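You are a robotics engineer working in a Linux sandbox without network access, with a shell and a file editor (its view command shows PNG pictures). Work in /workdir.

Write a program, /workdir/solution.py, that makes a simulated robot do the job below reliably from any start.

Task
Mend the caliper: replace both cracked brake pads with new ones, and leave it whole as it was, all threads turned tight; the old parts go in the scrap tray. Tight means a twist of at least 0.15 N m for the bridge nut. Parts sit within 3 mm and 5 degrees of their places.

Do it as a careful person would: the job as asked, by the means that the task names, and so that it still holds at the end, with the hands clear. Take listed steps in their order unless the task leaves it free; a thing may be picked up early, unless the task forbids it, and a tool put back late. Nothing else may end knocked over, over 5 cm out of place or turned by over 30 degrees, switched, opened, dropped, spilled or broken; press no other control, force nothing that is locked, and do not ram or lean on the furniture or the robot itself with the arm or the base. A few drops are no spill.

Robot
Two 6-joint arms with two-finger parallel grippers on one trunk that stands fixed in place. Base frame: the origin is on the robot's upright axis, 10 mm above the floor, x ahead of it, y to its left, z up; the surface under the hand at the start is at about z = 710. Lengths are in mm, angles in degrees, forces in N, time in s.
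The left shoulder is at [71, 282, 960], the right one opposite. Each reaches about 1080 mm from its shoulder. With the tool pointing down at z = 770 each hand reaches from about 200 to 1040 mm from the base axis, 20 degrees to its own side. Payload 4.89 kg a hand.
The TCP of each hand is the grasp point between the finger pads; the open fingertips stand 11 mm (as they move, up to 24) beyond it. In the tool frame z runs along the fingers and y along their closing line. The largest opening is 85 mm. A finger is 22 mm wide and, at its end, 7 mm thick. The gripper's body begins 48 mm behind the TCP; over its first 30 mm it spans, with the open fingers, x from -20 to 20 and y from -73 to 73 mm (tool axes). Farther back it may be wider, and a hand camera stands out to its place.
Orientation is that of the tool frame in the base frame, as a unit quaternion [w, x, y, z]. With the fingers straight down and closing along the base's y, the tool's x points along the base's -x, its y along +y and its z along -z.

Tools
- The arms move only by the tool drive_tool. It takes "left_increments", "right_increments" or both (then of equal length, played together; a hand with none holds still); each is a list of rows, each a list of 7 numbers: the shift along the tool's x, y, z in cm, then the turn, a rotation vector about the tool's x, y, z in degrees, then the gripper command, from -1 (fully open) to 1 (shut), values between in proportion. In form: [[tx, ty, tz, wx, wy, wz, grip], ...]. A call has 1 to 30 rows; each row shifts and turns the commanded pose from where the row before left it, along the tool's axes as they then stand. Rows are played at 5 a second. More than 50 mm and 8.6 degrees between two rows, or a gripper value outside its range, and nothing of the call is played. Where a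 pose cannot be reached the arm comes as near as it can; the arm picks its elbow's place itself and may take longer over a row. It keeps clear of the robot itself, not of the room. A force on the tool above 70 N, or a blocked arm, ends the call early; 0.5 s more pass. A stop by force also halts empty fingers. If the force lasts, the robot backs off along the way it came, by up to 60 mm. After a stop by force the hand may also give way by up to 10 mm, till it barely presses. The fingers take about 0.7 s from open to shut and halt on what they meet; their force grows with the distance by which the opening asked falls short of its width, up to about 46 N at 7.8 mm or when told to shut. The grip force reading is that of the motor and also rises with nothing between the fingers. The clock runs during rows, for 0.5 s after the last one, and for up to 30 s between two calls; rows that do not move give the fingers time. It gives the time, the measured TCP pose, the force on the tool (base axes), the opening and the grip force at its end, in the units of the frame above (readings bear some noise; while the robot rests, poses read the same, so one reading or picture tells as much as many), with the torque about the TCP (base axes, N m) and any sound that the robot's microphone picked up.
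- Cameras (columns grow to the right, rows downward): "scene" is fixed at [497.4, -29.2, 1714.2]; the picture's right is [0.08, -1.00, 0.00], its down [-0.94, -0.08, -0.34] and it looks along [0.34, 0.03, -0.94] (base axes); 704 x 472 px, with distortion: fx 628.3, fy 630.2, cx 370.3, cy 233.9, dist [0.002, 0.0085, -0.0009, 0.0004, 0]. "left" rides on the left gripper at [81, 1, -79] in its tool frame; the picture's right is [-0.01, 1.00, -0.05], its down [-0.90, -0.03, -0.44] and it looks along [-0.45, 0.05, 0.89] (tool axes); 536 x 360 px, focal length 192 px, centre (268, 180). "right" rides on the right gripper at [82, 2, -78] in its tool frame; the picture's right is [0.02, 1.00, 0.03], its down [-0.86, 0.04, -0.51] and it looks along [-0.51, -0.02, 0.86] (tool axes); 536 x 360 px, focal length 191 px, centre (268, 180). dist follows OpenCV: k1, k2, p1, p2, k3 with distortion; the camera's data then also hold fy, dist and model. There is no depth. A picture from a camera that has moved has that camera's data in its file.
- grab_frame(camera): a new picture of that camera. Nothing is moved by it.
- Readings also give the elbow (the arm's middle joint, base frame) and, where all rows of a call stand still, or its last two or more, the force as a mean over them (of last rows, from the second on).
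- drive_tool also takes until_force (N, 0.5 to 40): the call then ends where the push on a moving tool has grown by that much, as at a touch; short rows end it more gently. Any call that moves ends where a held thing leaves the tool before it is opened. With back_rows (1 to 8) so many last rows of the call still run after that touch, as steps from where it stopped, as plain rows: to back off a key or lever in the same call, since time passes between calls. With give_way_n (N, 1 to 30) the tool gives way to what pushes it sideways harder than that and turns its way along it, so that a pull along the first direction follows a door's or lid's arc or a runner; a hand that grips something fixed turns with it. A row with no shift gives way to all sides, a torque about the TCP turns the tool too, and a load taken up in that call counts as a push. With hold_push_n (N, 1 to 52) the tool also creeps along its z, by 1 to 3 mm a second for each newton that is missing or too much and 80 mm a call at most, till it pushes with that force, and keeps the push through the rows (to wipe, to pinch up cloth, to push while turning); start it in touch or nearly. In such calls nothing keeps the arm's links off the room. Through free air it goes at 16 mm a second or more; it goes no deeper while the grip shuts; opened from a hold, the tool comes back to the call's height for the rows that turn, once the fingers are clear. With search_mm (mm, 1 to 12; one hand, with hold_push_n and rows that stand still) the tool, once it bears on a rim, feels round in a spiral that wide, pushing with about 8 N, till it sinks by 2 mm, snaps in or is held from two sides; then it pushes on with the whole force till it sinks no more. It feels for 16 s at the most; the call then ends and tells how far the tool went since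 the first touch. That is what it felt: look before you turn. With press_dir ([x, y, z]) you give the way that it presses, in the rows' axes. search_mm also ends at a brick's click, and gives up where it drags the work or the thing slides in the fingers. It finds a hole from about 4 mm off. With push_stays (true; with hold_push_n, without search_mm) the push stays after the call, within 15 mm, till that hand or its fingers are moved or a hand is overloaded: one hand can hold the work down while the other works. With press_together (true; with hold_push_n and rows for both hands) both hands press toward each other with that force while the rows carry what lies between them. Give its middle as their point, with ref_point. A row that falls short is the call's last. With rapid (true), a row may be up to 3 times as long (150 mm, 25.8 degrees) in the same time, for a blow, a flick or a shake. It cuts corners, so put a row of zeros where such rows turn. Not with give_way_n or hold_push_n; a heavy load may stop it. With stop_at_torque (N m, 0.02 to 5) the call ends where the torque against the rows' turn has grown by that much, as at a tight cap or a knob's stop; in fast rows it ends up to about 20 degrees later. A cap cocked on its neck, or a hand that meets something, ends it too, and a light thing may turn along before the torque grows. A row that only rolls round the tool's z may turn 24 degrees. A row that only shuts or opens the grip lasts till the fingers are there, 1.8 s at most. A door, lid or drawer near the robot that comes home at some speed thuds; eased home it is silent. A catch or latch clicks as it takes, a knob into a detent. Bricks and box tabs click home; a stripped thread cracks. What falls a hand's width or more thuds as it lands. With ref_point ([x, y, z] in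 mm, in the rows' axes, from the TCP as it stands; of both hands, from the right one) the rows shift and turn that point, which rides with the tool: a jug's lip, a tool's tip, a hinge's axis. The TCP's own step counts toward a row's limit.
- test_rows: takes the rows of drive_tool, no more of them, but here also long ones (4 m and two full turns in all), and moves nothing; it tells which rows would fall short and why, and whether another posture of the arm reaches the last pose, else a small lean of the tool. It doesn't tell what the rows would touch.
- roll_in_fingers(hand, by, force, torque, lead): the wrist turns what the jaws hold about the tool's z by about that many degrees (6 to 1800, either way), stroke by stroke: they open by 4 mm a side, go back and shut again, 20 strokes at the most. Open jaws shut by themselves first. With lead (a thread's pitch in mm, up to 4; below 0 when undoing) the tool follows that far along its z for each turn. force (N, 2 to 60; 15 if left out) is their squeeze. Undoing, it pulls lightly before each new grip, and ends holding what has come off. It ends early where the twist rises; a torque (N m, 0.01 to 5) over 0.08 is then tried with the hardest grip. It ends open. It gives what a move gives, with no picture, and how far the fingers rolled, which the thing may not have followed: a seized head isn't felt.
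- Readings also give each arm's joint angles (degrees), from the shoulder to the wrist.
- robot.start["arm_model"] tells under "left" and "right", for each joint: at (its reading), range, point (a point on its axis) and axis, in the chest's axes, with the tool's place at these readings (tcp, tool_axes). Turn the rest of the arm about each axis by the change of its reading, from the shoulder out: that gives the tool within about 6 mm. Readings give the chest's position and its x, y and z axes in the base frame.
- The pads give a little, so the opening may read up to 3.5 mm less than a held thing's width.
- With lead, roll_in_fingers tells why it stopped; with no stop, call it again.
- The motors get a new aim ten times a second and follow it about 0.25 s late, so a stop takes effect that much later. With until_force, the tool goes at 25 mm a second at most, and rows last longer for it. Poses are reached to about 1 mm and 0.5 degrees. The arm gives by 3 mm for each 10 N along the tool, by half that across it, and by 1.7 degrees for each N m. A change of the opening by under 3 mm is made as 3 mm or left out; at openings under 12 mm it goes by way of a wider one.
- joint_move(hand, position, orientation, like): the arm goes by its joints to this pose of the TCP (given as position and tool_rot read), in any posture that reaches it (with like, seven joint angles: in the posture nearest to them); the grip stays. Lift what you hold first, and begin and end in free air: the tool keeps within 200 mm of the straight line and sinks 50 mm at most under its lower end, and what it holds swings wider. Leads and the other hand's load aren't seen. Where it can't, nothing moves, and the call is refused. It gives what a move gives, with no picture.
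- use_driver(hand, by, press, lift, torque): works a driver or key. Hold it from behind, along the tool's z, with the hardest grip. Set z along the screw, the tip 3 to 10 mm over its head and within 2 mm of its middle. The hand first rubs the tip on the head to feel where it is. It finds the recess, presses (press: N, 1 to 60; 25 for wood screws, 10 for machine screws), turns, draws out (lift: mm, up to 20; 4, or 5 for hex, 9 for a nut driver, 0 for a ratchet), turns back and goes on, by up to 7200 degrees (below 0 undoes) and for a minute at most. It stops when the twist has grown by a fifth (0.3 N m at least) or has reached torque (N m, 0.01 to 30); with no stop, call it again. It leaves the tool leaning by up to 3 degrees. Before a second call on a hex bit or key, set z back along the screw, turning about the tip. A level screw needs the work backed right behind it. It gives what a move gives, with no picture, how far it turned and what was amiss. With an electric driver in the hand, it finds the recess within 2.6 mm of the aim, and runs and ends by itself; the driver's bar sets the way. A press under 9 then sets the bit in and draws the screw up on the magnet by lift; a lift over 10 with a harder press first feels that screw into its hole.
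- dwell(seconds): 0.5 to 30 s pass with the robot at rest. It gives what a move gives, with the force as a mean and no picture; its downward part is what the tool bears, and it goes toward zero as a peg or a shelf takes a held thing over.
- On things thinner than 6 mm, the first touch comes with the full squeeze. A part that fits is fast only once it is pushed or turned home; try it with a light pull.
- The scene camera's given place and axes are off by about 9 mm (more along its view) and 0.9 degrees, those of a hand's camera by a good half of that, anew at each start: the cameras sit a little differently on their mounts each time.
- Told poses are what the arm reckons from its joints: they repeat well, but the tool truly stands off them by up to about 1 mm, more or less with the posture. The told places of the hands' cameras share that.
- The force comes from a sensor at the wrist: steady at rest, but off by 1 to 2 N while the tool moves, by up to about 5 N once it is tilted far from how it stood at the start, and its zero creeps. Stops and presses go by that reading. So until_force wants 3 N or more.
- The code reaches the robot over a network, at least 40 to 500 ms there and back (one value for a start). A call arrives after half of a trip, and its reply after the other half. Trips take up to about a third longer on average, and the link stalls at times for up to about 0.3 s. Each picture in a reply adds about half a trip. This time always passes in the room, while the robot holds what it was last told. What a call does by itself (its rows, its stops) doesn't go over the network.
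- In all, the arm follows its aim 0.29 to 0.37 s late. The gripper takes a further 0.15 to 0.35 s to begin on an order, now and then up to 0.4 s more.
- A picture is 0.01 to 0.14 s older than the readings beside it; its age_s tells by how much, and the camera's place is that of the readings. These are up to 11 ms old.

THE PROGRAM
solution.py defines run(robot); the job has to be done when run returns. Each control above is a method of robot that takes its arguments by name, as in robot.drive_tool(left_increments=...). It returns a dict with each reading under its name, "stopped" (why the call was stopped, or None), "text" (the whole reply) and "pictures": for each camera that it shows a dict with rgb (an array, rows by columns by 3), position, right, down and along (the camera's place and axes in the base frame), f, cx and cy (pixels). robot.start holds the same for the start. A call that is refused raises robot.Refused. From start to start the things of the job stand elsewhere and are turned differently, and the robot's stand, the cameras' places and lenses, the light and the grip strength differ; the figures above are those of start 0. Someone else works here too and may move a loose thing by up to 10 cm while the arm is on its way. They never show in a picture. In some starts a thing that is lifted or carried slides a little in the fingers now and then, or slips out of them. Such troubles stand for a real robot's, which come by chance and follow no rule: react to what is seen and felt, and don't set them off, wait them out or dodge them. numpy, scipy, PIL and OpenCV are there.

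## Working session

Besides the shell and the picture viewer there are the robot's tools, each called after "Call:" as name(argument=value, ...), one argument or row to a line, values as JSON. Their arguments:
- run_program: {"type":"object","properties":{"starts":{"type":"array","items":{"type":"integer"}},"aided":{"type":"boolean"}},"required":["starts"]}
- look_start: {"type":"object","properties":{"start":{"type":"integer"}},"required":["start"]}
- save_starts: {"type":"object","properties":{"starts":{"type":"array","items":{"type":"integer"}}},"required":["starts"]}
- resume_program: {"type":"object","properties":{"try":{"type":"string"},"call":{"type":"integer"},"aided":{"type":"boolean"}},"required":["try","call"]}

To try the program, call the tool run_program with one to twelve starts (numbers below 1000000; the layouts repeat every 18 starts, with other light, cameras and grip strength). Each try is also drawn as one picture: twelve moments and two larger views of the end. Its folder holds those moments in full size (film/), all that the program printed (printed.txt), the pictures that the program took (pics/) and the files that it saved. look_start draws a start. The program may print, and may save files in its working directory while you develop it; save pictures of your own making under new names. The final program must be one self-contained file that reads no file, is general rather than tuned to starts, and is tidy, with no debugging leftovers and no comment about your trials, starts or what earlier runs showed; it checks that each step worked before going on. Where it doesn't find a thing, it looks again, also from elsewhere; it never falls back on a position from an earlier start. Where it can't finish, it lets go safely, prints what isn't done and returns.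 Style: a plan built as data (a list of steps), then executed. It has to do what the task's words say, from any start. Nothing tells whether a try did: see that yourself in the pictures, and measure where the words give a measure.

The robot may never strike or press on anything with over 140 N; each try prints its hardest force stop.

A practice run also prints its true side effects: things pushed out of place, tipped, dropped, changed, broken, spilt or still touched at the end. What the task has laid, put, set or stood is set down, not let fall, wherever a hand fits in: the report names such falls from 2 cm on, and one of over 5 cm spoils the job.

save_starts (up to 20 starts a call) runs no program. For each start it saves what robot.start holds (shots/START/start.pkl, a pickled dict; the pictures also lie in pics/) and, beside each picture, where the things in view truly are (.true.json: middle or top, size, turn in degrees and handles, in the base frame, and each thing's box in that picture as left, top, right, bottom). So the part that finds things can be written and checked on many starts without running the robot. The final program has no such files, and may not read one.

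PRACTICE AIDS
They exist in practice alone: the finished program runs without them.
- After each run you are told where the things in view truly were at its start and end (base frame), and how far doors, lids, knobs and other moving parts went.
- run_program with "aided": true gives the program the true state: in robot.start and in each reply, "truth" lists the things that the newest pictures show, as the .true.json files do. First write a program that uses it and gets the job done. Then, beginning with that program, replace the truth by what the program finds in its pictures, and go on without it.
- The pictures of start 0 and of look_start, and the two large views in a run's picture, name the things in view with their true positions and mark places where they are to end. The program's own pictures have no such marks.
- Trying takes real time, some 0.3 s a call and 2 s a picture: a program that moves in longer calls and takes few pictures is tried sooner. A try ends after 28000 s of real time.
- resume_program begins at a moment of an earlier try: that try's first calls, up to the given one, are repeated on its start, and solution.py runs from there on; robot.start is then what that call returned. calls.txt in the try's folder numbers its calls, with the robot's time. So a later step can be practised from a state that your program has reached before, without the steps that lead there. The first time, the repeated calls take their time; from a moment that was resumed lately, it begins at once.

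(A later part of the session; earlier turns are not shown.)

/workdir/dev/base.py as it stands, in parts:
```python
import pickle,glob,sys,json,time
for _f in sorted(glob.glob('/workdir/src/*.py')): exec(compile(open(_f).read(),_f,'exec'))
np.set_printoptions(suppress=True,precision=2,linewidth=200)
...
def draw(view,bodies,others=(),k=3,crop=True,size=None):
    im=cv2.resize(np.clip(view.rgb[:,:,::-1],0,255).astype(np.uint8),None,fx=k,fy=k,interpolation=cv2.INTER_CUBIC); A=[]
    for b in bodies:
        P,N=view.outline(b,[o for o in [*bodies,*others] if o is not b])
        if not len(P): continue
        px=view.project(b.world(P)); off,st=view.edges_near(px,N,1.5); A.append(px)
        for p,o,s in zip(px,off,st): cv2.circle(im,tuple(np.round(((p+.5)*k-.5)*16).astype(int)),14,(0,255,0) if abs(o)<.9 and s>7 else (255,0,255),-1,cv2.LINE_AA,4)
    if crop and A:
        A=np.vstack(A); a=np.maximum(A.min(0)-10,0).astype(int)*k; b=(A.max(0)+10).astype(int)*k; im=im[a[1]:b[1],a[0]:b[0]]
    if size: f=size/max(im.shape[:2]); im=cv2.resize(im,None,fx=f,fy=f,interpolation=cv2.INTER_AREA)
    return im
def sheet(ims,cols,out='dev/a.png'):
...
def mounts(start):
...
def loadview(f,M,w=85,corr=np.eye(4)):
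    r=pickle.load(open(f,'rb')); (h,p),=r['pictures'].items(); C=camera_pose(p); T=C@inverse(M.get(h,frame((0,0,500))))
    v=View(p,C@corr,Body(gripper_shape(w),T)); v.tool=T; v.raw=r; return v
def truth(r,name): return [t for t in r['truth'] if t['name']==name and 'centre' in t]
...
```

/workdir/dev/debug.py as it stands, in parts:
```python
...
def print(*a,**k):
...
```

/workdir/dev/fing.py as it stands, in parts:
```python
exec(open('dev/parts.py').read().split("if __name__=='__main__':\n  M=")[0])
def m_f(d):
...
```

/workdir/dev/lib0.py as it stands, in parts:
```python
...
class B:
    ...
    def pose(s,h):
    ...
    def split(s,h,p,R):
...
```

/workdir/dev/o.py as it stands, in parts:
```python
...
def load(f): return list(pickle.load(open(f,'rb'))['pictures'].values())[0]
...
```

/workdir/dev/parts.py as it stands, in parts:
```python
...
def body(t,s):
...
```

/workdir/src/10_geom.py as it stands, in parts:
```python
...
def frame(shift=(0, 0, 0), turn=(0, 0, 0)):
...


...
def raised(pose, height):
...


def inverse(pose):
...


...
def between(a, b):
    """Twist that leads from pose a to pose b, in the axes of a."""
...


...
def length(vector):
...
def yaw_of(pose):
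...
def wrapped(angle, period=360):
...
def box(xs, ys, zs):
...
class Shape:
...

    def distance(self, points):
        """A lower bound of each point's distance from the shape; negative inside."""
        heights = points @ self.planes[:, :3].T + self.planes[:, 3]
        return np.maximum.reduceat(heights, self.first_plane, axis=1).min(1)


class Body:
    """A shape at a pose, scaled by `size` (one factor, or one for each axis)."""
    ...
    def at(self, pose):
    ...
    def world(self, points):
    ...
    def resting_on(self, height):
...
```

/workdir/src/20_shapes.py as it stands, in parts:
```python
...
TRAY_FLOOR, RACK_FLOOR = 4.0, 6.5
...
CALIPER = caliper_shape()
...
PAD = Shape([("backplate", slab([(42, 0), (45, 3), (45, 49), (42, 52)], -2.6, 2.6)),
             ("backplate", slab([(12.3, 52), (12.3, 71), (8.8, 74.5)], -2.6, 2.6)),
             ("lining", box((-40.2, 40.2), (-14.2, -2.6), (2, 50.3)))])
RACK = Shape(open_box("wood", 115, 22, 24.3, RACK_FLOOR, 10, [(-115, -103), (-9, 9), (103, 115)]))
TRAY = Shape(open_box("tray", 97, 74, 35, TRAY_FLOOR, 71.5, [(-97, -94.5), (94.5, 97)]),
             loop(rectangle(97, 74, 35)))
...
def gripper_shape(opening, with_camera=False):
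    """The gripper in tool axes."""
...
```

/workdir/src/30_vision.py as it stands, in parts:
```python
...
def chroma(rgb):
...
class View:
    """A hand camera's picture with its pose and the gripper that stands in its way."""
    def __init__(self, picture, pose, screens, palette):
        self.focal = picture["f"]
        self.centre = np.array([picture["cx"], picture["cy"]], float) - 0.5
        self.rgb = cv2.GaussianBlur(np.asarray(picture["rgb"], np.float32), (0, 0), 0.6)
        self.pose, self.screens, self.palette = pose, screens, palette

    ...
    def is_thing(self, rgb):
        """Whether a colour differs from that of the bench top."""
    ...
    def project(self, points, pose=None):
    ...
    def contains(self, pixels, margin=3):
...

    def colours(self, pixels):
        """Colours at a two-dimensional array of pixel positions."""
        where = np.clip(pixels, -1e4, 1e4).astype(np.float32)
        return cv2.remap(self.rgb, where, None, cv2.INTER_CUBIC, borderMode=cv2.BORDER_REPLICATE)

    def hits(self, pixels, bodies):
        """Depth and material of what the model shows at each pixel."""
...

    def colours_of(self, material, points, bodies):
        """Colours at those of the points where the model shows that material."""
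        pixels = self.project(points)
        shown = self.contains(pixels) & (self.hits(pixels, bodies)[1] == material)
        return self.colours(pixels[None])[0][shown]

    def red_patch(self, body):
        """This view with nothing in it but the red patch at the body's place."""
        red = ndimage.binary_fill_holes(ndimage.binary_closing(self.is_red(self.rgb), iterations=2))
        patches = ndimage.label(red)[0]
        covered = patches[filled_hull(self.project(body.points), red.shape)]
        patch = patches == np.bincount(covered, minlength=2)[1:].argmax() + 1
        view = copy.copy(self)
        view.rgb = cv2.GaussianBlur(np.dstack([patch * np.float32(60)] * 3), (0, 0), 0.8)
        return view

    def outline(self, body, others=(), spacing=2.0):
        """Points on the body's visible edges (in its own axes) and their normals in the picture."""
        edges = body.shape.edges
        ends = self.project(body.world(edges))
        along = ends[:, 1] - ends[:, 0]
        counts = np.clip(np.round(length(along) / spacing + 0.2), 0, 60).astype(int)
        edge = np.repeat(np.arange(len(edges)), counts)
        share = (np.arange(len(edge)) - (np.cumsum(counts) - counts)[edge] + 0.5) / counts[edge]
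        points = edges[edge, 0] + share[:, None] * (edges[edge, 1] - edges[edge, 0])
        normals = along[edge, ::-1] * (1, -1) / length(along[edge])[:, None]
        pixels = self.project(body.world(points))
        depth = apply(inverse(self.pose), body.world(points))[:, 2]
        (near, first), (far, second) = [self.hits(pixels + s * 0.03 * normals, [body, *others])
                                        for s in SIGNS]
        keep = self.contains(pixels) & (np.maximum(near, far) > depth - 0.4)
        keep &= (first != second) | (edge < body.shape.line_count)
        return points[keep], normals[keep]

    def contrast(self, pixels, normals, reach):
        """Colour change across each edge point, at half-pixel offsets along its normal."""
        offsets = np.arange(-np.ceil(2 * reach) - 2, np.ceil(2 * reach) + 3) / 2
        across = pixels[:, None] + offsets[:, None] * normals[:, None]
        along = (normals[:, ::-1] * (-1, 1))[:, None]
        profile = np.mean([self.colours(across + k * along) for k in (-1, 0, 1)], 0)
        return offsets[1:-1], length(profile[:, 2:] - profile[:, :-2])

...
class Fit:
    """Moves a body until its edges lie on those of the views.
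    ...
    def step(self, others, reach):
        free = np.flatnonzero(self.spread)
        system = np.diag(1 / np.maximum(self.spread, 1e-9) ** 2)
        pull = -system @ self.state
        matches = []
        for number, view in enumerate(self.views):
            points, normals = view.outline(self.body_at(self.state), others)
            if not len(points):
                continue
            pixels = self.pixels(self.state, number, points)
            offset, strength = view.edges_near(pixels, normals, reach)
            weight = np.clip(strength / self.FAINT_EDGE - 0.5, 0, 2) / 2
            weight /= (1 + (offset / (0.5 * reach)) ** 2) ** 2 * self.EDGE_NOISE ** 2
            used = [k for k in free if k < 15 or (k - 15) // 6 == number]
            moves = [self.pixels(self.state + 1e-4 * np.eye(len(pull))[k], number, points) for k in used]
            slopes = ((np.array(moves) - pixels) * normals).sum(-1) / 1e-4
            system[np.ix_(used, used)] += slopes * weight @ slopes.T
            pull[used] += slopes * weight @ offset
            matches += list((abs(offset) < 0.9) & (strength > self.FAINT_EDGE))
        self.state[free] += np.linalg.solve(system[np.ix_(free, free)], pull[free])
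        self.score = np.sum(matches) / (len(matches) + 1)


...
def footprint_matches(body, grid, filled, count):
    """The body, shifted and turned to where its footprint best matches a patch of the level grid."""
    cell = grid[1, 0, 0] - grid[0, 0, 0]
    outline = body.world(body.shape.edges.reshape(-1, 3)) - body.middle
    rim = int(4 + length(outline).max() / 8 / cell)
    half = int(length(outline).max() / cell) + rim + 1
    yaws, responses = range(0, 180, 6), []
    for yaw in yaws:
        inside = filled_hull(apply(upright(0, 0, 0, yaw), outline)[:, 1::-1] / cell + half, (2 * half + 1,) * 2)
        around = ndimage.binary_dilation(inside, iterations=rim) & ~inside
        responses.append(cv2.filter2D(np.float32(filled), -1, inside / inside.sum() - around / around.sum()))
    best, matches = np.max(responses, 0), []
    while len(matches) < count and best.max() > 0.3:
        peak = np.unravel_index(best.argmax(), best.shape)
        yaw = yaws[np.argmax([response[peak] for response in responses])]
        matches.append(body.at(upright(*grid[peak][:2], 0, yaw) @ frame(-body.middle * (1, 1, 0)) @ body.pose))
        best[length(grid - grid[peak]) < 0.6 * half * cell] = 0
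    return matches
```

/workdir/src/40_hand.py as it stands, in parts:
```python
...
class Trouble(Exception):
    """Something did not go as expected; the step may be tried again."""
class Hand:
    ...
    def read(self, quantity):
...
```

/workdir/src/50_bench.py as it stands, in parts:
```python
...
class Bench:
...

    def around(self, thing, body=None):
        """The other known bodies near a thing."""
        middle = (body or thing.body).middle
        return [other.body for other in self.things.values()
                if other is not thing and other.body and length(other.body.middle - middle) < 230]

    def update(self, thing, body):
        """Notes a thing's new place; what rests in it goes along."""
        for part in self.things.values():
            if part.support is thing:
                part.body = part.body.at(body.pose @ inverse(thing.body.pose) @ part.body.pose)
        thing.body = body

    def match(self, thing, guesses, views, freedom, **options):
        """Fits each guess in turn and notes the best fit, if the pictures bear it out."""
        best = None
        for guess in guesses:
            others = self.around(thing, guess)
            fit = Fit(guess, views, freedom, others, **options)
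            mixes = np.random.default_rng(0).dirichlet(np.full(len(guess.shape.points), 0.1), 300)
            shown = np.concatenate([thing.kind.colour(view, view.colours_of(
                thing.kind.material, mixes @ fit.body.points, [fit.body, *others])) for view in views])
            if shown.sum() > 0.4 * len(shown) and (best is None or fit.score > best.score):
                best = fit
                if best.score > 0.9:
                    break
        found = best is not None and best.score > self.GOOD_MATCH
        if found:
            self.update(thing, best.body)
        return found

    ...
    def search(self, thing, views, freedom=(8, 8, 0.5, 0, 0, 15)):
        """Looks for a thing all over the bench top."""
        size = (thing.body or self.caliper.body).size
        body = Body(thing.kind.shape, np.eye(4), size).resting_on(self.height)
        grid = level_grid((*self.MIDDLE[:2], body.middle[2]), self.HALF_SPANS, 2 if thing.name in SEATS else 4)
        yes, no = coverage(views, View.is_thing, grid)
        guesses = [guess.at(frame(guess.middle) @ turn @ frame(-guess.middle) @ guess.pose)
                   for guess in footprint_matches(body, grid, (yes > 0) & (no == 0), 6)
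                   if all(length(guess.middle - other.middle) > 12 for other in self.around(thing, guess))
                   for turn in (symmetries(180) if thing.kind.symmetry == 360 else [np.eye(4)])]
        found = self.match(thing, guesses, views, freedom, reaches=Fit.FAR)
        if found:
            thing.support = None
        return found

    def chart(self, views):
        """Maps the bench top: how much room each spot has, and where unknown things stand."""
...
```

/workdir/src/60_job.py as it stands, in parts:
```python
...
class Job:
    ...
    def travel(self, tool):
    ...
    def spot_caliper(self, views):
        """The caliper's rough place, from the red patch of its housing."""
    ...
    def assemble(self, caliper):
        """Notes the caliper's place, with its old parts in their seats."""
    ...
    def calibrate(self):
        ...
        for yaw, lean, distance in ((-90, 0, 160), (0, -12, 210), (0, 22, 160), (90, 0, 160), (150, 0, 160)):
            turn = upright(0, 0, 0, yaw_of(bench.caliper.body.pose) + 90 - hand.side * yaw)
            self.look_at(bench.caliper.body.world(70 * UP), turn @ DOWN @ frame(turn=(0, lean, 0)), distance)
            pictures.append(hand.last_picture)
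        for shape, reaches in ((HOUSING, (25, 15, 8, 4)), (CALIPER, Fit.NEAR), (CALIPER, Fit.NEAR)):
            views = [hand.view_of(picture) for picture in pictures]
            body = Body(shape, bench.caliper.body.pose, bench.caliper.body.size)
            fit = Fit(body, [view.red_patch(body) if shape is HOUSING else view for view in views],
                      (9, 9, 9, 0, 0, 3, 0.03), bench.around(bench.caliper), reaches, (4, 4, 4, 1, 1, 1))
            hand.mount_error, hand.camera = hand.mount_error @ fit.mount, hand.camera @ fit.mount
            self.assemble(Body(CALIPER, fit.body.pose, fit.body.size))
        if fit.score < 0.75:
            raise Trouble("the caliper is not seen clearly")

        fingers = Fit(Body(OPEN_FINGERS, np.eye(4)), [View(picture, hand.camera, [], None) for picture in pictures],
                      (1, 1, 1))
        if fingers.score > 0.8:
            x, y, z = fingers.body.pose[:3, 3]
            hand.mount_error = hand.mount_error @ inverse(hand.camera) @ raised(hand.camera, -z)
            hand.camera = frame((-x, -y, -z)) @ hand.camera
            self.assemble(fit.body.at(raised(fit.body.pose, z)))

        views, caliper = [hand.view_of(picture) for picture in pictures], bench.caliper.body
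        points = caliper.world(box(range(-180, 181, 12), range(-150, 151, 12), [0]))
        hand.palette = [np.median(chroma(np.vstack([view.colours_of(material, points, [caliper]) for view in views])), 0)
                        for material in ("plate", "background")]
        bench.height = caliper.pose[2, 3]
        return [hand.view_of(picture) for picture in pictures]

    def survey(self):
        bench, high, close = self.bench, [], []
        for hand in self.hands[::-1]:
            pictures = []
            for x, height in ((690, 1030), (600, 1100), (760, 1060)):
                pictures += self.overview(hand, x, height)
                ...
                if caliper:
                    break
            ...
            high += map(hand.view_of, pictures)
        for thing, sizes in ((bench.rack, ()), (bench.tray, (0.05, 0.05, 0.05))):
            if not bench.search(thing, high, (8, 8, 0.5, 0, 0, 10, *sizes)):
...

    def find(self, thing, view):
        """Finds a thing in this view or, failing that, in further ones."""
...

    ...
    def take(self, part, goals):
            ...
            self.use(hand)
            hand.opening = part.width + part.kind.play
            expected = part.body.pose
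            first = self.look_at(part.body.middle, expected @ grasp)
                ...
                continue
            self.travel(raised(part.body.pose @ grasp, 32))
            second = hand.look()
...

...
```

```bash
cd /workdir && sed -n '/>> take off the left/,/>> take off the right/p' runs/016_start28/log.txt | cut -c1-175 | awk 'NR<28 || NR>50'; grep -E '^  m|>>' runs/016_start28/log.txt | sed -n '14,32p' | cut -c1-170
```

```text
>> take off the left nut [#32 t66]
  #33 t77 l n25 d[47.8 85.9  0.9] wz-150 g20  p [843.1, 232.7, 879.3] F [-1.1, 0.1, -0.3] Mz 0.01 w 19.5 0.2 
  m5 caliper v[34] NO [0.93]  err [-0.1  0.7  1.1] yaw -0.2 tilt 0.0/0 0.1s
  m6 caliper v[34] NO [0.94]  err [-0.1  0.7  1.1] yaw -0.2 tilt 0.0/0 0.2s
  m7 caliper v[34] NO [0.93]  err [-0.1  0.7  1.1] yaw -0.2 tilt 0.0/0 0.1s
  m8 caliper v[34] NO [0.94]  err [-0.1  0.7  1.1] yaw -0.2 tilt 0.0/0 0.2s
  m9 caliper v[34] NO [0.14, 0.23, 0.11]  err [-0.1  0.7  1.1] yaw -0.2 tilt 0.0/0 0.2s
  #35 t81 l n8 d[ 21.6 -58.8 -75.8] wz-7 g85  p [816.9, 175.3, 955.2] F [-0.5, -0.4, -0.7] Mz -0.01 w 85.1 0.0 
  m10 caliper v[36] ok [0.99] [ 0.  -0.3 -0.1  0.   0.  -0. ] err [-0.4  0.7  1. ] yaw -0.2 tilt 0.0/0 0.1s
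  m11 left nut v[34] ok [0.97] [-0.4  0.3  0.2  0.   0.   0.5] err [0.7 1.  1.5] yaw 0.3 tilt 0.0/0 0.0s
  #37 t84 l n9 d[28.  65.6 90.5] wz7 g85  p [791.2, 242.2, 865.0] F [-1.0, -0.6, -0.6] Mz 0.04 w 85.1 0.0 
  m12 left nut v[38] ok [0.98] [-0.1 -0.7  0.   0.   0.  -0.4] err [0.1 0.7 1.5] yaw -0.0 tilt 0.0/0 0.0s
  m13 left nut v[34, 38] ok [0.95] [ 0.1  0.5 -0.6  0.   0.   0.3] err [0.6 0.8 0.9] yaw 0.3 tilt 0.0/0 0.0s
  #39 t86 l n4 d[-0.5 -0.2 11.3] wz0 g85  p [792.3, 242.5, 853.5] F [-0.4, -0.2, 0.6] Mz 0.02 w 85.1 0.1 
  #40 t89 l n11 d[ 0.  0. 22.] wz0 g85 {'until_force': 5} p [792.5, 242.3, 831.5] F [0.2, -0.3, -0.2] Mz 0.02 w 85.1 0.0 
  #41 t91 l n3 d[0. 0. 0.] wz0 g0  p [792.1, 241.6, 831.3] F [-3.0, -1.6, 0.0] Mz 0.03 w 12.5 68.4 
  #42 t93 l n3 d[0. 0. 0.] wz0 g20  p [792.4, 241.9, 831.6] F [-0.8, -0.4, -1.1] Mz 0.0 w 20.3 0.1 
  #43 t96 l n9 d[ 0.   0.  -3.5] wz120 g20  p [792.3, 242.0, 835.3] F [-0.6, 0.0, -0.3] Mz 0.0 w 20.3 0.0 
  #44 t98 l n3 d[0. 0. 0.] wz0 g0  p [791.8, 242.4, 835.4] F [-1.2, 0.2, 0.6] Mz 0.04 w 12.5 68.2 
  #45 t101 l n13 d[ 0.   0.  -0.9] wz-285 g0  p [792.2, 241.5, 836.7] F [-0.1, -3.4, -0.3] Mz -0.01 w 12.5 69.1 
  #46 t103 l n4 d[ 0.  0. -2.] wz0 g0  p [792.2, 241.5, 836.7] F [2.9, -2.8, -4.6] Mz -0.01 w 12.5 68.9 
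  #47 t104 l n1 d[0. 0. 2.] wz0 g0  p [792.1, 241.5, 836.7] F [1.9, -2.2, -1.1] Mz 0.0 w 12.5 68.8 
  #48 t105 l n3 d[0. 0. 0.] wz0 g20  p [791.5, 242.2, 836.5] F [-0.2, -0.3, -0.6] Mz 0.01 w 20.0 0.3 
  #49 t109 l n16 d[0.  0.  0.9] wz300 g20  p [792.1, 242.4, 835.6] F [0.0, 0.1, -0.5] Mz 0.0 w 20.0 0.1 
  #50 t111 l n3 d[0. 0. 0.] wz0 g0  p [792.2, 242.3, 835.6] F [0.0, -0.1, -0.1] Mz 0.0 w 12.5 68.4 
  #51 t114 l n13 d[ 0.  0. -1.] wz-300 g0  p [792.5, 241.4, 836.8] F [0.1, -3.5, -0.6] Mz 0.01 w 12.5 69.3 
  #52 t116 l n4 d[ 0.  0. -2.] wz0 g0  p [792.5, 241.3, 836.8] F [2.8, -2.7, -4.6] Mz 0.0 w 12.5 68.7 
  #76 t170 l n4 d[ 0.  0. -2.] wz0 g0  p [791.9, 241.6, 839.0] F [-0.7, -0.8, -5.9] Mz 0.01 w 12.5 68.6 
  #77 t171 l n1 d[0. 0. 2.] wz0 g0  p [791.9, 241.6, 839.0] F [-1.7, -0.4, -1.2] Mz 0.0 w 12.5 68.5 
  #78 t173 l n3 d[0. 0. 0.] wz0 g20  p [792.0, 241.6, 839.0] F [-0.5, -0.5, -0.2] Mz 0.0 w 20.0 0.1 
  #79 t177 l n16 d[0. 0. 0.] wz300 g20  p [792.3, 242.6, 839.2] F [-0.7, -0.1, -0.3] Mz 0.01 w 20.0 0.1 
  #80 t179 l n3 d[0. 0. 0.] wz0 g0  p [792.3, 242.5, 839.3] F [-0.7, 0.0, -0.4] Mz 0.01 w 12.5 68.9 
  #81 t182 l n13 d[ 0.  0. -1.] wz-300 g0  p [792.4, 241.8, 840.7] F [0.4, -2.0, -0.8] Mz 0.0 w 12.5 68.7 
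  #82 t184 l n4 d[ 0.  0. -2.] wz0 g0  p [792.1, 241.8, 842.3] F [1.9, -2.9, -0.9] Mz 0.0 w 12.5 69.0 
  #83 t186 l n5 d[  0.  -0. -19.] wz0 g0 {'until_force': 30} p [792.1, 242.1, 861.6] F [-0.8, -0.5, -0.5] Mz -0.01 w 12.5 68.8 
  #84 t192 l n30 d[-16.3 117.2  84.7] wz166 g0  p [628.7, 296.9, 777.4] F [-0.2, -0.4, -0.2] Mz 0.04 w 12.5 68.7 
  #85 t193 l n1 d[0. 0. 0.] wz0 g0  p [628.7, 296.9, 777.5] F [-0.3, -0.3, 0.1] Mz 0.04 w 12.5 68.9 
  m14 HELD left nut v[86] ok [0.98] [ 0.   0.1 -0.4  0.2 -0.1 -0. ] err [-1.2 -0.1  2. ] yaw -0.2 tilt 0.4/1 0.0s
  #87 t195 l n4 d[ 0.6 -0.9 10. ] wz-0 g0  p [628.1, 296.0, 767.3] F [-0.6, -0.6, -0.4] Mz 0.03 w 12.5 68.2 
  #88 t198 l n10 d[-0.1  0.  20. ] wz0 g0 {'until_force': 4} p [628.3, 296.3, 753.9] F [-0.2, -0.9, 0.1] Mz 0.05 w 12.5 68.8 stopped in row 10 (left hand): the force on the to
  #89 t199 l n2 d[0. 0. 0.] wz0 g0  p [628.3, 296.3, 753.9] F [-0.1, -0.5, -0.4] Mz 0.05 w 12.5 68.4 
  #90 t201 l n3 d[0. 0. 0.] wz0 g20  p [628.3, 296.3, 754.0] F [-0.2, -0.3, -0.3] Mz 0.05 w 20.0 0.1 
  #91 t203 l n5 d[  0.2  -0.  -35. ] wz-0 g20  p [627.9, 296.3, 789.0] F [0.4, -0.4, -0.6] Mz 0.01 w 20.0 0.1 
  m15 left nut v[92] ok [0.99] [ 0.   0.6 -0.   0.   0.  -0.9] err [-0.5  0.2  1.4] yaw -1.1 tilt 0.0/0 0.0s
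>> take off the right nut [#92 t203]
  m12 left nut v[38] ok [0.98] [-0.1 -0.7  0.   0.   0.  -0.4] err [0.1 0.7 1.5] yaw -0.0 tilt 0.0/0 0.0s
  m13 left nut v[34, 38] ok [0.95] [ 0.1  0.5 -0.6  0.   0.   0.3] err [0.6 0.8 0.9] yaw 0.3 tilt 0.0/0 0.0s
  m14 HELD left nut v[86] ok [0.98] [ 0.   0.1 -0.4  0.2 -0.1 -0. ] err [-1.2 -0.1  2. ] yaw -0.2 tilt 0.4/1 0.0s
  m15 left nut v[92] ok [0.99] [ 0.   0.6 -0.   0.   0.  -0.9] err [-0.5  0.2  1.4] yaw -1.1 tilt 0.0/0 0.0s
>> take off the right nut [#92 t203]
  m16 caliper v[94] NO [0.94]  err [-0.4  0.7  1. ] yaw -0.2 tilt 0.0/0 0.1s
  m17 caliper v[94] NO [0.93]  err [-0.4  0.7  1. ] yaw -0.2 tilt 0.0/0 0.2s
  m18 caliper v[94] NO [0.94]  err [-0.4  0.7  1. ] yaw -0.2 tilt 0.0/0 0.1s
  m19 caliper v[94] NO [0.93]  err [-0.4  0.7  1. ] yaw -0.2 tilt 0.0/0 0.2s
  m20 caliper v[94] NO [0.13, 0.19, 0.1, 0.22, 0.23, 0.19]  err [-0.4  0.7  1. ] yaw -0.2 tilt 0.0/0 0.6s
  m21 caliper v[96] NO [0.99]  err [-0.4  0.7  1. ] yaw -0.2 tilt 0.0/0 0.1s
  m22 caliper v[96] NO [0.99]  err [-0.4  0.7  1. ] yaw -0.2 tilt 0.0/0 0.1s
  m23 caliper v[96] NO [0.34, 0.26, 0.18, 0.35, 0.25, 0.36]  err [-0.4  0.7  1. ] yaw -0.2 tilt 0.0/0 0.5s
  m24 caliper v[98] NO [0.96]  err [-0.4  0.7  1. ] yaw -0.2 tilt 0.0/0 0.1s
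  m25 caliper v[98] NO [0.96]  err [-0.4  0.7  1. ] yaw -0.2 tilt 0.0/0 0.1s
  m26 caliper v[98] NO [0.25, 0.23, 0.05, 0.33, 0.41, 0.05]  err [-0.4  0.7  1. ] yaw -0.2 tilt 0.0/0 0.5s
  m27 caliper v[100] NO [0.95]  err [-0.4  0.7  1. ] yaw -0.2 tilt 0.0/0 0.1s
  m28 caliper v[100] NO [0.95]  err [-0.4  0.7  1. ] yaw -0.2 tilt 0.0/0 0.1s
  m29 caliper v[100] NO [0.3, 0.3, 0.12, 0.07, 0.19, 0.29]  err [-0.4  0.7  1. ] yaw -0.2 tilt 0.0/0 0.5s
```

```bash
cd /workdir && cat > dev/rp.py <<'E'
exec(open('/workdir/dev/base.py').read())
def V(d,i):
    r=pickle.load(open(f'{d}/v{i}.pkl','rb')); v=View(r['picture'],r['pose'],[Body(gripper_shape(round(r['w'])),r['tool'])],r['palette']); v.id=i; v.tool=r['tool']; return v
def B(b): return b and Body(globals()[b[0]],b[1],b[2])
def rundir(x): return glob.glob(f'/workdir/runs/{x.replace("/","_start")}')[0]
def REC(d,k):
    r=pickle.load(open(f'{d}/m{k}.pkl','rb')); b=Bench()
    for n,x in r['things'].items():
        if n in b.things: b.things[n].body=B(x)
    b.height=b.caliper.body.pose[2,3]; return r,b,b.things[r['name']],[V(d,i) for i in r['views']]
if __name__=='__main__' and sys.argv[0].endswith('rp.py'):
    # rp.py cols size 016/28:m5 016/28:v34 016/28:f5(full frame)
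    ims=[]
    for a in sys.argv[3:]:
        x,ks=a.split(':'); d=rundir(x)
        for k in ks.split(','):
            if k[0]=='v': im=[draw(V(d,k[1:]),[],size=int(sys.argv[2]))]
            else: r,b,th,vs=REC(d,k[1:]); body=B(r['result'] if r['ok'] else r['guesses'][0]); im=[draw(v,[body],b.around(th,body),k=4,crop=k[0]=='m',size=int(sys.argv[2])) for v in vs]
            for i in im: cv2.putText(i,x+':'+k,(3,14),0,.5,(0,255,255))
            ims+=im
    sheet(ims,int(sys.argv[1]),'/workdir/dev/a.png')
E
python dev/rp.py 4 450 016/28:v34,v96 015/29:v5,v7,v20,v22 015/28:m2
```

```text
(no output)
```

View /workdir/dev/a.png

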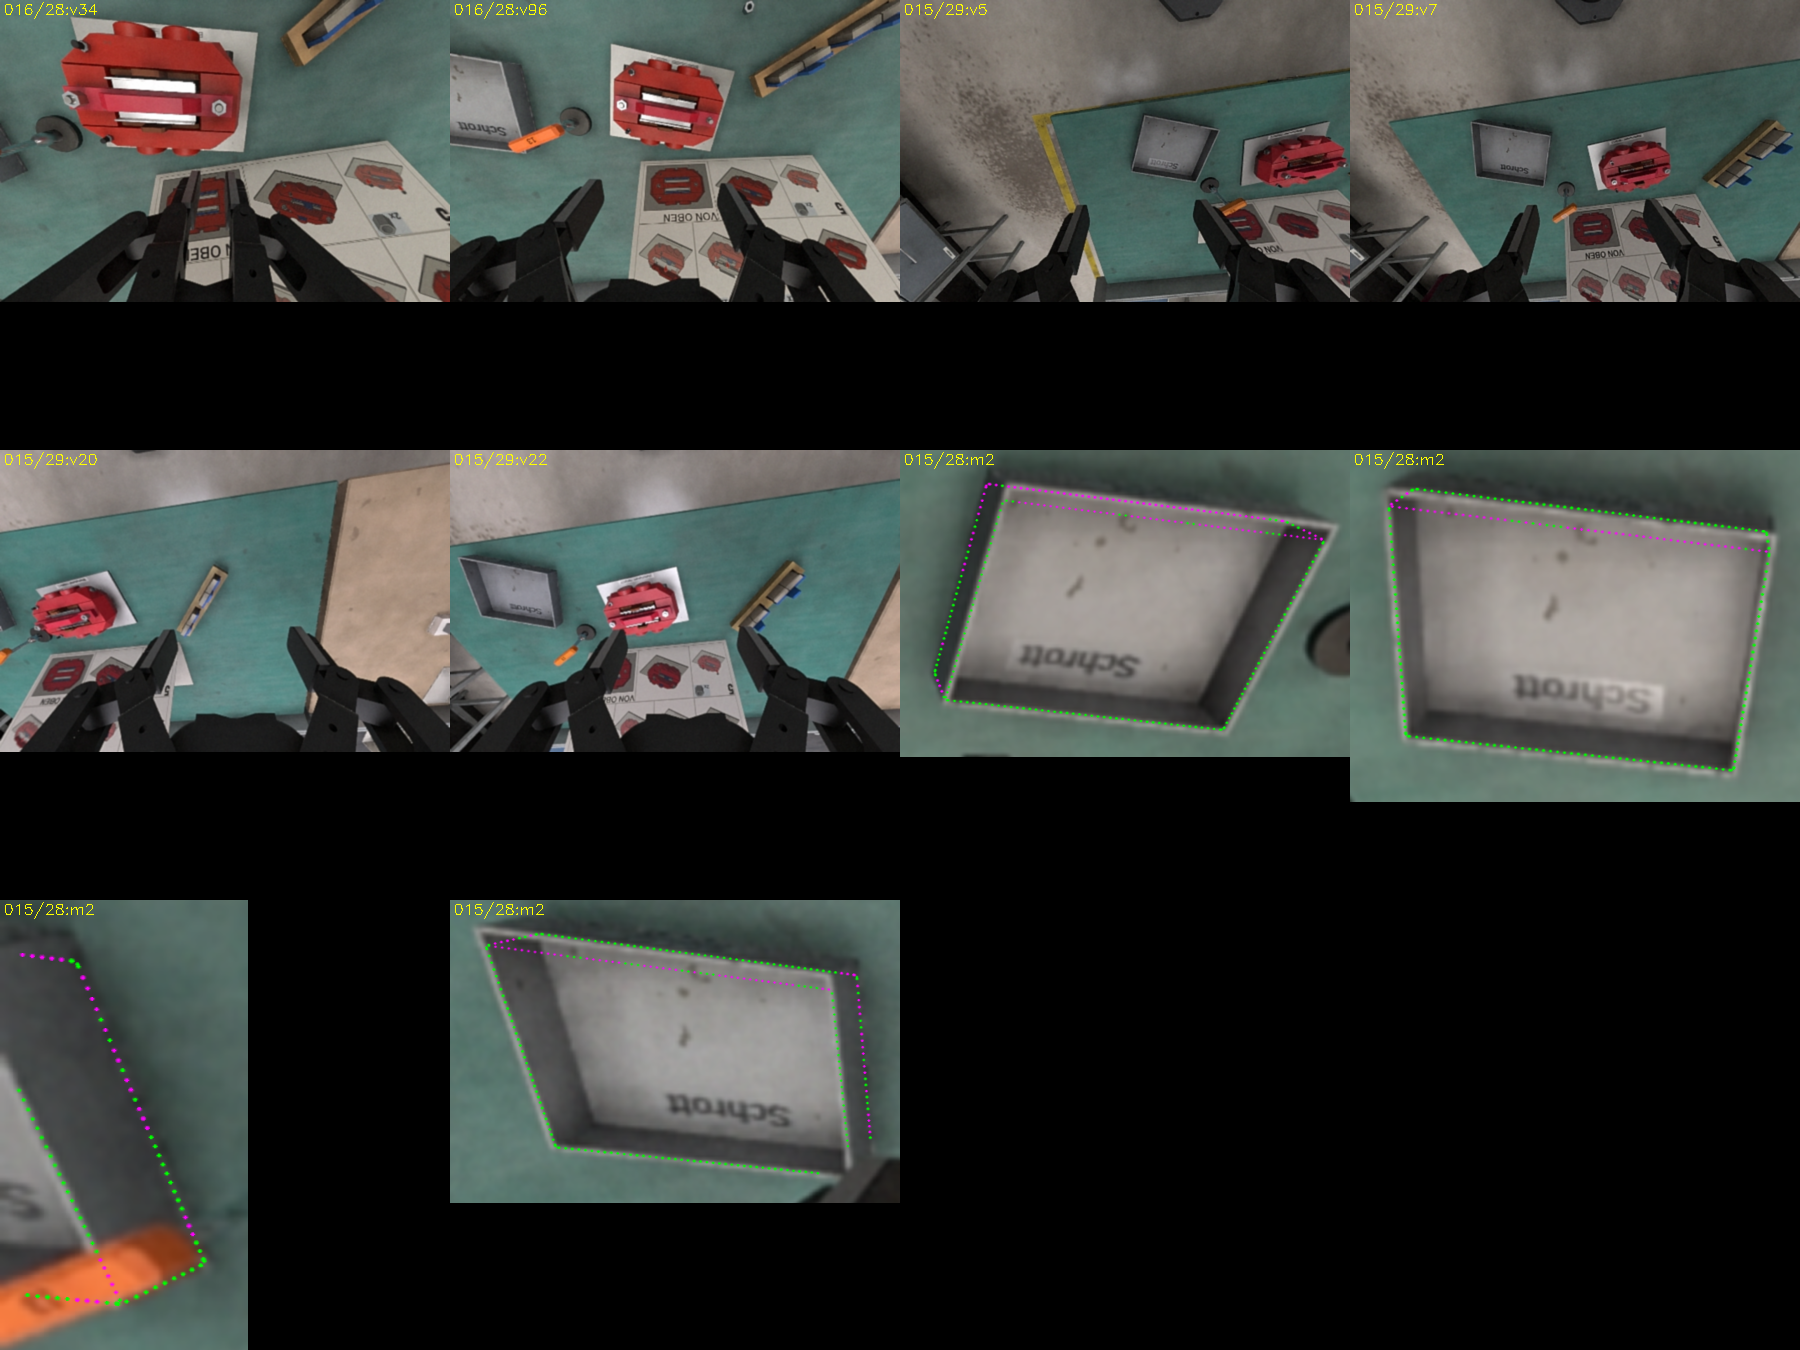

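```bash
cd /workdir && cat > dev/ed.py <<'E'
import glob
def sub(a,b,n=1):
    fs=[f for f in glob.glob('/workdir/src/*.py') if a in open(f).read()]
    assert fs and sum(open(f).read().count(a) for f in fs)==n,(a[:70],fs)
    for f in fs: s=open(f).read(); open(f,'w').write(s.replace(a,b))
def span(a,z,b):
    """replace from a up to (not including) z"""
    f,=[f for f in glob.glob('/workdir/src/*.py') if a in open(f).read()]; s=open(f).read(); assert s.count(a)==1,a; i=s.index(a); j=s.index(z,i+1); open(f,'w').write(s[:i]+b+s[j:])
def fun(head,b):
    """replace the function that starts with head"""
    import re
    f,=[f for f in glob.glob('/workdir/src/*.py') if head in open(f).read()]; s=open(f).read(); assert s.count(head)==1,head
    i=s.rindex('\n',0,s.index(head))+1; ind=s.index(head)-i; m=re.compile(r'\n\n+(?= {0,%d}\S|\Z)'%ind).search(s,i); j=m.start() if m else len(s)
    open(f,'w').write(s[:i]+b.strip('\n')+s[j:] if b else s[:i].rstrip('\n')+s[j:])
E
python - <<'E'
exec(open('/workdir/dev/ed.py').read())
sub('''        self.pose, self.screens, self.palette = pose''','''        self.drawing = self.rgb  # the image in which edges are sought
        self.pose, self.screens, self.palette = pose''')
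fun('def colours(self','''
    def colours(self, pixels, image=None):
        """Colours at a two-dimensional array of pixel positions."""
        return cv2.remap(self.rgb if image is None else image, np.clip(pixels, -1e4, 1e4).astype(np.float32),
                         None, cv2.INTER_CUBIC, borderMode=cv2.BORDER_REPLICATE)
''')
sub("self.colours(across + k * along)","self.colours(across + k * along, self.drawing)")
fun('def colours_of(','''
    def colours_of(self, material, body, others=()):
        """Colours in the body's part of the picture where the model shows that material."""
        corners = np.clip(self.project(body.points), 0, self.rgb.shape[1::-1])
        pixels = np.array(list(itertools.product(*np.linspace(corners.min(0), corners.max(0), 24).T)))
        shown = self.contains(pixels) & (self.hits(pixels, [body, *others])[1] == material)
        return self.colours(pixels[None])[0][shown]

    def silhouette(self, mask):
        """This view with no edges but those of the mask."""
        view = copy.copy(self)
        view.drawing = cv2.GaussianBlur(np.dstack([mask * np.float32(60)] * 3), (0, 0), 0.8)
        return view
''')
span("        patch = patches ==","\n\n    def outline","        return self.silhouette(patches == np.bincount(covered, minlength=2)[1:].argmax() + 1)")
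span("        points = caliper.world(box(","                        for material in","        hand.palette = [np.median(chroma(np.vstack([view.colours_of(material, caliper) for view in views])), 0)\n")
sub('''            matches += list((abs(offset) < 0.9) &''','''            matches += list((abs(offset) < 0.6 * reach) &''')
fun('def around(','''
    def moved_along(self, thing, body):
        """The other known things' bodies, were this thing moved with what rests in it."""
        return {other: other.body.at(body.pose @ inverse(thing.body.pose) @ other.body.pose)
                if other.support is thing else other.body
                for other in self.things.values() if other is not thing and other.body}

    def around(self, thing, body):
        return [other for other in self.moved_along(thing, body).values()
                if length((other.middle - body.middle)[:2]) < 260]
''')
fun('def update(','''
    def update(self, thing, body):
        for other, moved in self.moved_along(thing, body).items():
            other.body = moved
        thing.body = body
''')
sub("bench.around(bench.caliper)","bench.around(bench.caliper, body)")
fun('def match(','''
    def match(self, thing, guesses, views, freedom, reaches=Fit.NEAR, pivot=None):
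        """Fits each guess in turn and notes the best fit, if the pictures bear it out."""
        if thing in (self.rack, self.tray):  # these stand out by their tint rather than their brightness
            views = [view.silhouette(view.is_thing(view.rgb)) for view in views]
            reaches = np.maximum(reaches, 2.5)
        best = None
        for guess in guesses:
            others = self.around(thing, guess)
            fit = Fit(guess, views, freedom, others, reaches, pivot=pivot)
            shown = np.concatenate([thing.kind.colour(view, view.colours_of(thing.kind.material, fit.body, others))
                                    for view in views])
            if shown.sum() > 0.3 * len(shown) and (best is None or fit.score > best.score):
                best = fit
                if best.score > 0.9:
                    break
        found = best is not None and best.score > self.GOOD_MATCH
        if found:
            self.update(thing, best.body)
        return found
''')
sub('''        size = (thing.body or self.caliper.body).size
        body = Body(thing.kind.shape, np.eye(4), size).resting_on(self.height)
''','''        body = thing.body.at(np.eye(4)).resting_on(self.height)
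''')
span("        for thing, sizes in ((bench.rack","    def find(",'''        self.find_supplies(high)
        bench.chart(high + close)

    def find_supplies(self, views):
        """Finds the tray, and the rack with the new pads."""
        bench, size = self.bench, self.bench.caliper.body.size
        pads = [bench.things[name] for name in ("far new pad", "near new pad")]
        bench.rack.body, bench.tray.body = Body(RACK, np.eye(4), size), Body(TRAY, np.eye(4))
        for pad, x in zip(pads, (-56, 56)):
            pad.body, pad.support = Body(PAD, frame((x, 5.8, RACK_FLOOR) * size), size), bench.rack
        for thing, sizes in ((bench.rack, ()), (bench.tray, (0.03, 0.04, 0.04))):
            if not bench.search(thing, views, (8, 8, 0.5, 0, 0, 10, *sizes)):
                raise Trouble(f"the {thing.name} is not found")
        for pad in pads:
            guesses = [pad.body.spun(turn) for turn in (0, 180)]
            if not (bench.match(pad, guesses, views, (2, 2, 1, 2, 1, 2)) or bench.search(pad, views)):
                raise Trouble("a new pad is not found")

''')
sub('''    def distance(self, points):
        return self.shape.distance''','''    def spun(self, yaw):
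        return self.at(frame(self.middle, (0, 0, yaw)) @ frame(-self.middle) @ self.pose)

    def distance(self, points):
        return self.shape.distance''')
span("        guesses = [guess.at(frame(guess.middle)","        found = self.match(",'''        guesses = [guess.spun(turn) for guess in footprint_matches(body, grid, (yes > 0) & (no == 0), 6)
                   if all(length(guess.middle - other.middle) > 12 for other in self.around(thing, guess))
                   for turn in range(0, thing.kind.symmetry, 180)]
''')
sub('''            self.travel(raised(part.body.pose @ grasp, 32))''','''            hand.opening = part.width + part.kind.play
            self.travel(raised(part.body.pose @ grasp, 32))''')
E
cat > dev/t.py <<'E'
exec(open('dev/base.py').read())
cal=pickle.load(open('dev/cal2.pkl','rb'))
sc=[]; fi=Fit.__init__
def f(s,*a,**k): fi(s,*a,**k); sc.append(round(float(s.score),2))
Fit.__init__=f
for dd in sorted(glob.glob('runs/014_*')):
  high=[]; T=[]
  for h in ('left','right'):
    c=cal[dd[-2:]+h]; vs=[loadview(f'{dd}/{n}.pkl',mounts(dd+'/start.pkl'),corr=c[0]) for n in [f's_{h}0',f's_{h}1']+[f'c_{h}{i}' for i in range(6)]]
    b=Body(CALIPER,c[1],c[2]); pal=[np.median(chroma(np.vstack([v.colours_of(m,b) for v in vs[2:]])),0) for m in('plate','background')]
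    for v in vs: v.palette=pal; T+=[t for t in v.raw['truth'] if 'centre' in t]
    high+=vs[:2]
  j=Job.__new__(Job); j.bench=Bench(); sc.clear(); g=j.spot_caliper([loadview(f'{dd}/s_right{i}.pkl',mounts(dd+'/start.pkl')) for i in (0,1)]); j.assemble(b); j.bench.height=b.pose[2,3]
  try: j.find_supplies(high)
  except Trouble as e: print(e)
  o=[between(b.pose,g.pose)[[0,1,2,5]].round()]
  for n,tn in (('rack','pad rack'),('tray','scrap tray'),('far new pad','new brake pad'),('near new pad','new brake pad')):
    th=j.bench.things[n]; t=min([t for t in T if t['name']==tn],key=lambda t:length(th.body.middle-t['centre'])); o.append(np.r_[length(th.body.middle-t['centre']),wrapped(yaw_of(th.body.pose)-t['yaw'],th.kind.symmetry)].round(1))
    if n=='tray': o.append((th.body.size*(194,148,35)-t['size']).round())
  print(dd[-2:],*o,sc)
E
sed -i 's/v=View(p,C@corr,Body(gripper_shape(w),T))/v=View(p,C@corr,[Body(gripper_shape(w),T)],None)/' dev/base.py; python dev/t.py
```

```text
a new pad is not found
19 [-2. 13. -2.  1.] [320.3  23.2] [ 2.7 -0.1] [ 0. -2. -1.] [321.9  23.2] [216.2  23.2] [0.88, 0.6, 0.64, 0.16, 0.72, 0.65, 0.33, 0.79, 0.51, 0.42, 0.36, 0.32, 0.4, 0.35, 0.28, 0.32, 0.39, 0.35, 0.58, 0.37, 0.35, 0.32, 0.26, 0.2, 0.23, 0.34, 0.28]
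a new pad is not found
20 [3. 2. 4. 1.] [488.8 -21.6] [ 0.7 -0.4] [ 2.  1. -1.] [478.3 -21.6] [402.6 -21.6] [0.95, 0.66, 0.67, 0.56, 0.65, 0.29, 0.71, 0.82, 0.51, 0.51, 0.51, 0.3, 0.44, 0.43, 0.37, 0.27, 0.24, 0.43, 0.44, 0.27, 0.37, 0.4, 0.41, 0.28, 0.29, 0.4, 0.36]
a new pad is not found
21 [-1. 11. -2.  0.] [229.4 -28.2] [ 2.5 -0.1] [ 1.  2. -2.] [254.1 151.8] [205.9 151.8] [0.81, 0.67, 0.55, 0.72, 0.6, 0.65, 0.69, 0.8, 0.69, 0.38, 0.39, 0.4, 0.41, 0.0, 0.0, 0.11, 0.23, 0.4, 0.49, 0.33, 0.17, 0.32, 0.26, 0.64, 0.52, 0.74, 0.45]
22 [-0. 13.  1.  1.] [3.4 0.3] [1.4 0.5] [ 0.  3. -1.] [1.6 1.3] [2.6 0.5] [0.85, 0.69, 0.6, 0.63, 0.64, 0.65, 0.6, 0.86, 0.57, 0.14, 0.34, 0.37, 0.44, 0.55, 0.73, 0.52, 0.74]
a new pad is not found
23 [ 7.  2.  6. -0.] [307.   25.3] [0.9 0.3] [ 2.  5. -0.] [ 312.4 -154.7] [ 205.4 -154.7] [0.88, 0.6, 0.52, 0.58, 0.62, 0.68, 0.56, 0.91, 0.23, 0.19, 0.04, 0.17, 0.35, 0.23, 0.37, 0.4, 0.39, 0.49, 0.32, 0.32, 0.57, 0.37]
a new pad is not found
24 [ 2.  0. -1.  3.] [590.3  25.6] [ 0.7 -0.5] [ 2.  3. -2.] [ 590.5 -154.4] [ 486.5 -154.4] [0.81, 0.73, 0.77, 0.67, 0.54, 0.66, 0.75, 0.86, 0.56, 0.34, 0.35, 0.26, 0.15, 0.0, 0.0, 0.78, 0.61, 0.64, 0.64, 0.52, 0.59, 0.29, 0.32, 0.32, 0.34, 0.24, 0.3]
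a new pad is not found
25 [ 7. -2. -4.  1.] [240.2  -9.9] [1.2 0. ] [ 1. -1. -1.] [235.5  -9.9] [141.4  -9.9] [0.84, 0.68, 0.41, 0.59, 0.82, 0.57, 0.68, 0.77, 0.49, 0.43, 0.49, 0.31, 0.54, 0.27, 0.2, 0.0, 0.06, 0.45, 0.33, 0.35, 0.74, 0.25, 0.22, 0.27, 0.29, 0.32, 0.27]
a new pad is not found
26 [-0.  1. 13.  1.] [306.7 -12.7] [1.1 0.2] [ 2.  4. -1.] [311.2 167.3] [212.1 167.3] [0.87, 0.54, 0.71, 0.68, 0.74, 0.58, 0.66, 0.9, 0.56, 0.34, 0.41, 0.36, 0.13, 0.38, 0.57, 0.76, 0.64, 0.52, 0.29, 0.8, 0.54, 0.56, 0.43, 0.22, 0.23, 0.15, 0.11]
27 [-9. -3.  5.  1.] [2.4 0.6] [2.  0.2] [ 2.  3. -2.] [1.5 0.1] [ 1.6 -0.3] [0.88, 0.69, 0.6, 0.58, 0.57, 0.52, 0.46, 0.84, 0.13, 0.39, 0.4, 0.42, 0.46, 0.49, 0.9, 0.4, 0.9]
a new pad is not found
31 [-3.  9. 11.  1.] [367.8 -19.7] [ 0.5 -0. ] [ 1.  3. -3.] [374.9 -19.7] [263.6 -19.7] [0.84, 0.69, 0.59, 0.58, 0.72, 0.75, 0.44, 0.81, 0.6, 0.33, 0.31, 0.37, 0.28, 0.34, 0.35, 0.38, 0.28, 0.36, 0.21, 0.18, 0.23, 0.49, 0.26, 0.28, 0.29, 0.56, 0.46]
a new pad is not found
33 [ 9.  7. -6.  0.] [364.6  10.9] [2.5 0.3] [ 3.  2. -4.] [ 365.3 -169.1] [ 262.8 -169.1] [0.89, 0.67, 0.71, 0.56, 0.19, 0.46, 0.4, 0.8, 0.45, 0.33, 0.43, 0.4, 0.32, 0.3, 0.21, 0.24, 0.28, 0.33, 0.49, 0.28, 0.33, 0.38, 0.37, 0.33, 0.47, 0.34, 0.28]
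a new pad is not found
34 [ 6. 17. -0.  2.] [362.5  41.3] [ 0.5 -0.5] [ 1.  3. -1.] [ 363.8 -138.7] [ 264.2 -138.7] [0.87, 0.68, 0.74, 0.72, 0.69, 0.69, 0.67, 0.78, 0.5, 0.12, 0.37, 0.41, 0.41, 0.0, 0.01, 0.73, 0.53, 0.48, 0.38, 0.51, 0.41, 0.28, 0.34, 0.46, 0.12, 0.2, 0.18]
```

```bash
cd /workdir && python - <<'E'
exec(open('/workdir/dev/ed.py').read())
sub("inside / inside.sum() - around / around.sum()","inside / inside.sum() - 1.5 * around / around.sum()")
sub("best.max() > 0.3","best.max() > 0.25")
E
sed -i 's/^  print(dd\[-2:\],\*o,sc)/  print(dd[-2:],*o,sc); ims+=[draw(v.silhouette(v.is_thing(v.rgb)),[j.bench.rack.body],j.bench.around(j.bench.rack,j.bench.rack.body),size=230) for v in high[:2]]/; s/^sc=\[\];/ims=[]; sc=[];/' dev/t.py; echo "sheet(ims,8)" >> dev/t.py; sed -i 's/np.clip(view.rgb\[:,:,::-1\],0,255)/np.clip((view.rgb if view.drawing is view.rgb else view.rgb*.7+view.drawing)[:,:,::-1],0,255)/' dev/base.py; python dev/t.py
```

```text
a new pad is not found
19 [-2. 13. -2.  1.] [320.3  23.2] [ 2.7 -0.1] [ 0. -2. -1.] [321.9  23.2] [216.2  23.2] [0.88, 0.6, 0.33, 0.33, 0.64, 0.16, 0.72, 0.79, 0.51, 0.42, 0.36, 0.32, 0.29, 0.35, 0.28, 0.32, 0.39, 0.35, 0.58, 0.42, 0.59, 0.2, 0.23, 0.37, 0.35, 0.28, 0.28]
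a new pad is not found
20 [2. 2. 6. 1.] [251.5  -1. ] [ 0.7 -0.4] [ 2.  1. -1.] [251.5  -1. ] [149.9  -1. ] [0.93, 0.66, 0.67, 0.29, 0.5, 0.55, 0.5, 0.82, 0.44, 0.53, 0.49, 0.2, 0.43, 0.4, 0.3, 0.27, 0.24, 0.41, 0.4, 0.29, 0.29, 0.21, 0.11, 0.31, 0.39, 0.4, 0.4]
a new pad is not found
21 [-1. 11. -2.  0.] [238.5 -28.3] [ 2.5 -0.1] [ 1.  2. -2.] [262.8 151.7] [215.5 151.7] [0.81, 0.67, 0.7, 0.57, 0.46, 0.4, 0.65, 0.8, 0.69, 0.19, 0.38, 0.41, 0.33, 0.0, 0.0, 0.11, 0.23, 0.29, 0.17, 0.42, 0.52, 0.06, 0.09, 0.32, 0.26, 0.07, 0.05]
22 [-0. 13.  1.  1.] [3.4 0.3] [1.4 0.5] [ 0.  3. -1.] [1.6 1.3] [2.6 0.5] [0.85, 0.69, 0.6, 0.66, 0.61, 0.64, 0.64, 0.86, 0.57, 0.14, 0.45, 0.06, 0.55, 0.73, 0.52, 0.74]
the rack is not found
23 [ 7.  2.  6. -0.] [1075.6  -58. ] [1111.6   86. ] [2. 4. 1.] [1088.8  122. ] [1010.8  122. ] [0.88, 0.6, 0.52, 0.58, 0.31, 0.33, 0.1]
a new pad is not found
24 [ 2.  0. -1.  3.] [583.9  25.6] [ 0.7 -0.5] [ 2.  3. -2.] [ 584.  -154.4] [ 480.1 -154.4] [0.81, 0.73, 0.77, 0.74, 0.37, 0.67, 0.41, 0.86, 0.56, 0.34, 0.15, 0.0, 0.0, 0.82, 0.67, 0.54, 0.6, 0.68, 0.68, 0.29, 0.39, 0.27, 0.34, 0.33, 0.31]
a new pad is not found
25 [ 7. -2. -4.  1.] [240.2  -9.9] [1.2 0. ] [ 1. -1. -1.] [235.5  -9.9] [141.4  -9.9] [0.84, 0.68, 0.37, 0.43, 0.41, 0.82, 0.59, 0.77, 0.49, 0.41, 0.47, 0.42, 0.54, 0.27, 0.2, 0.0, 0.06, 0.45, 0.33, 0.24, 0.21, 0.27, 0.29, 0.35, 0.74, 0.2, 0.21]
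a new pad is not found
26 [-0.  1. 13.  1.] [323.8 -12.7] [1.1 0.2] [ 2.  4. -1.] [328.1 167.3] [227.7 167.3] [0.87, 0.54, 0.7, 0.7, 0.77, 0.29, 0.56, 0.9, 0.56, 0.34, 0.41, 0.0, 0.0, 0.76, 0.64, 0.53, 0.24, 0.8, 0.54, 0.54, 0.42, 0.2, 0.22, 0.2, 0.13]
27 [-9. -3.  5.  1.] [2.4 0.6] [2.  0.2] [ 2.  3. -2.] [1.5 0.1] [ 1.6 -0.3] [0.88, 0.69, 0.6, 0.57, 0.57, 0.54, 0.36, 0.84, 0.13, 0.27, 0.4, 0.42, 0.49, 0.9, 0.4, 0.9]
a new pad is not found
31 [-3.  9. 11.  1.] [328.8 -15.3] [ 0.5 -0. ] [ 1.  3. -3.] [343.3 -15.3] [281.1 -15.3] [0.84, 0.69, 0.57, 0.44, 0.38, 0.58, 0.73, 0.81, 0.53, 0.43, 0.36, 0.33, 0.22, 0.0, 0.0, 0.49, 0.24, 0.36, 0.21, 0.65, 0.29, 0.27, 0.26, 0.18, 0.23, 0.34, 0.33]
a new pad is not found
33 [ 9.  7. -6.  0.] [364.6  10.9] [2.5 0.3] [ 3.  2. -4.] [ 365.3 -169.1] [ 262.8 -169.1] [0.89, 0.67, 0.46, 0.4, 0.71, 0.56, 0.19, 0.8, 0.45, 0.33, 0.43, 0.37, 0.32, 0.3, 0.21, 0.24, 0.28, 0.33, 0.49, 0.28, 0.33, 0.38, 0.37, 0.34, 0.28, 0.34, 0.51]
a new pad is not found
34 [ 6. 17. -0.  2.] [348.8  41.3] [ 0.5 -0.5] [ 1.  3. -1.] [ 349.5 -138.7] [ 250.6 -138.7] [0.87, 0.68, 0.72, 0.3, 0.37, 0.69, 0.72, 0.78, 0.5, 0.12, 0.41, 0.15, 0.37, 0.0, 0.0, 0.64, 0.61, 0.42, 0.39, 0.51, 0.1, 0.18, 0.26, 0.1, 0.15, 0.2, 0.25]
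```

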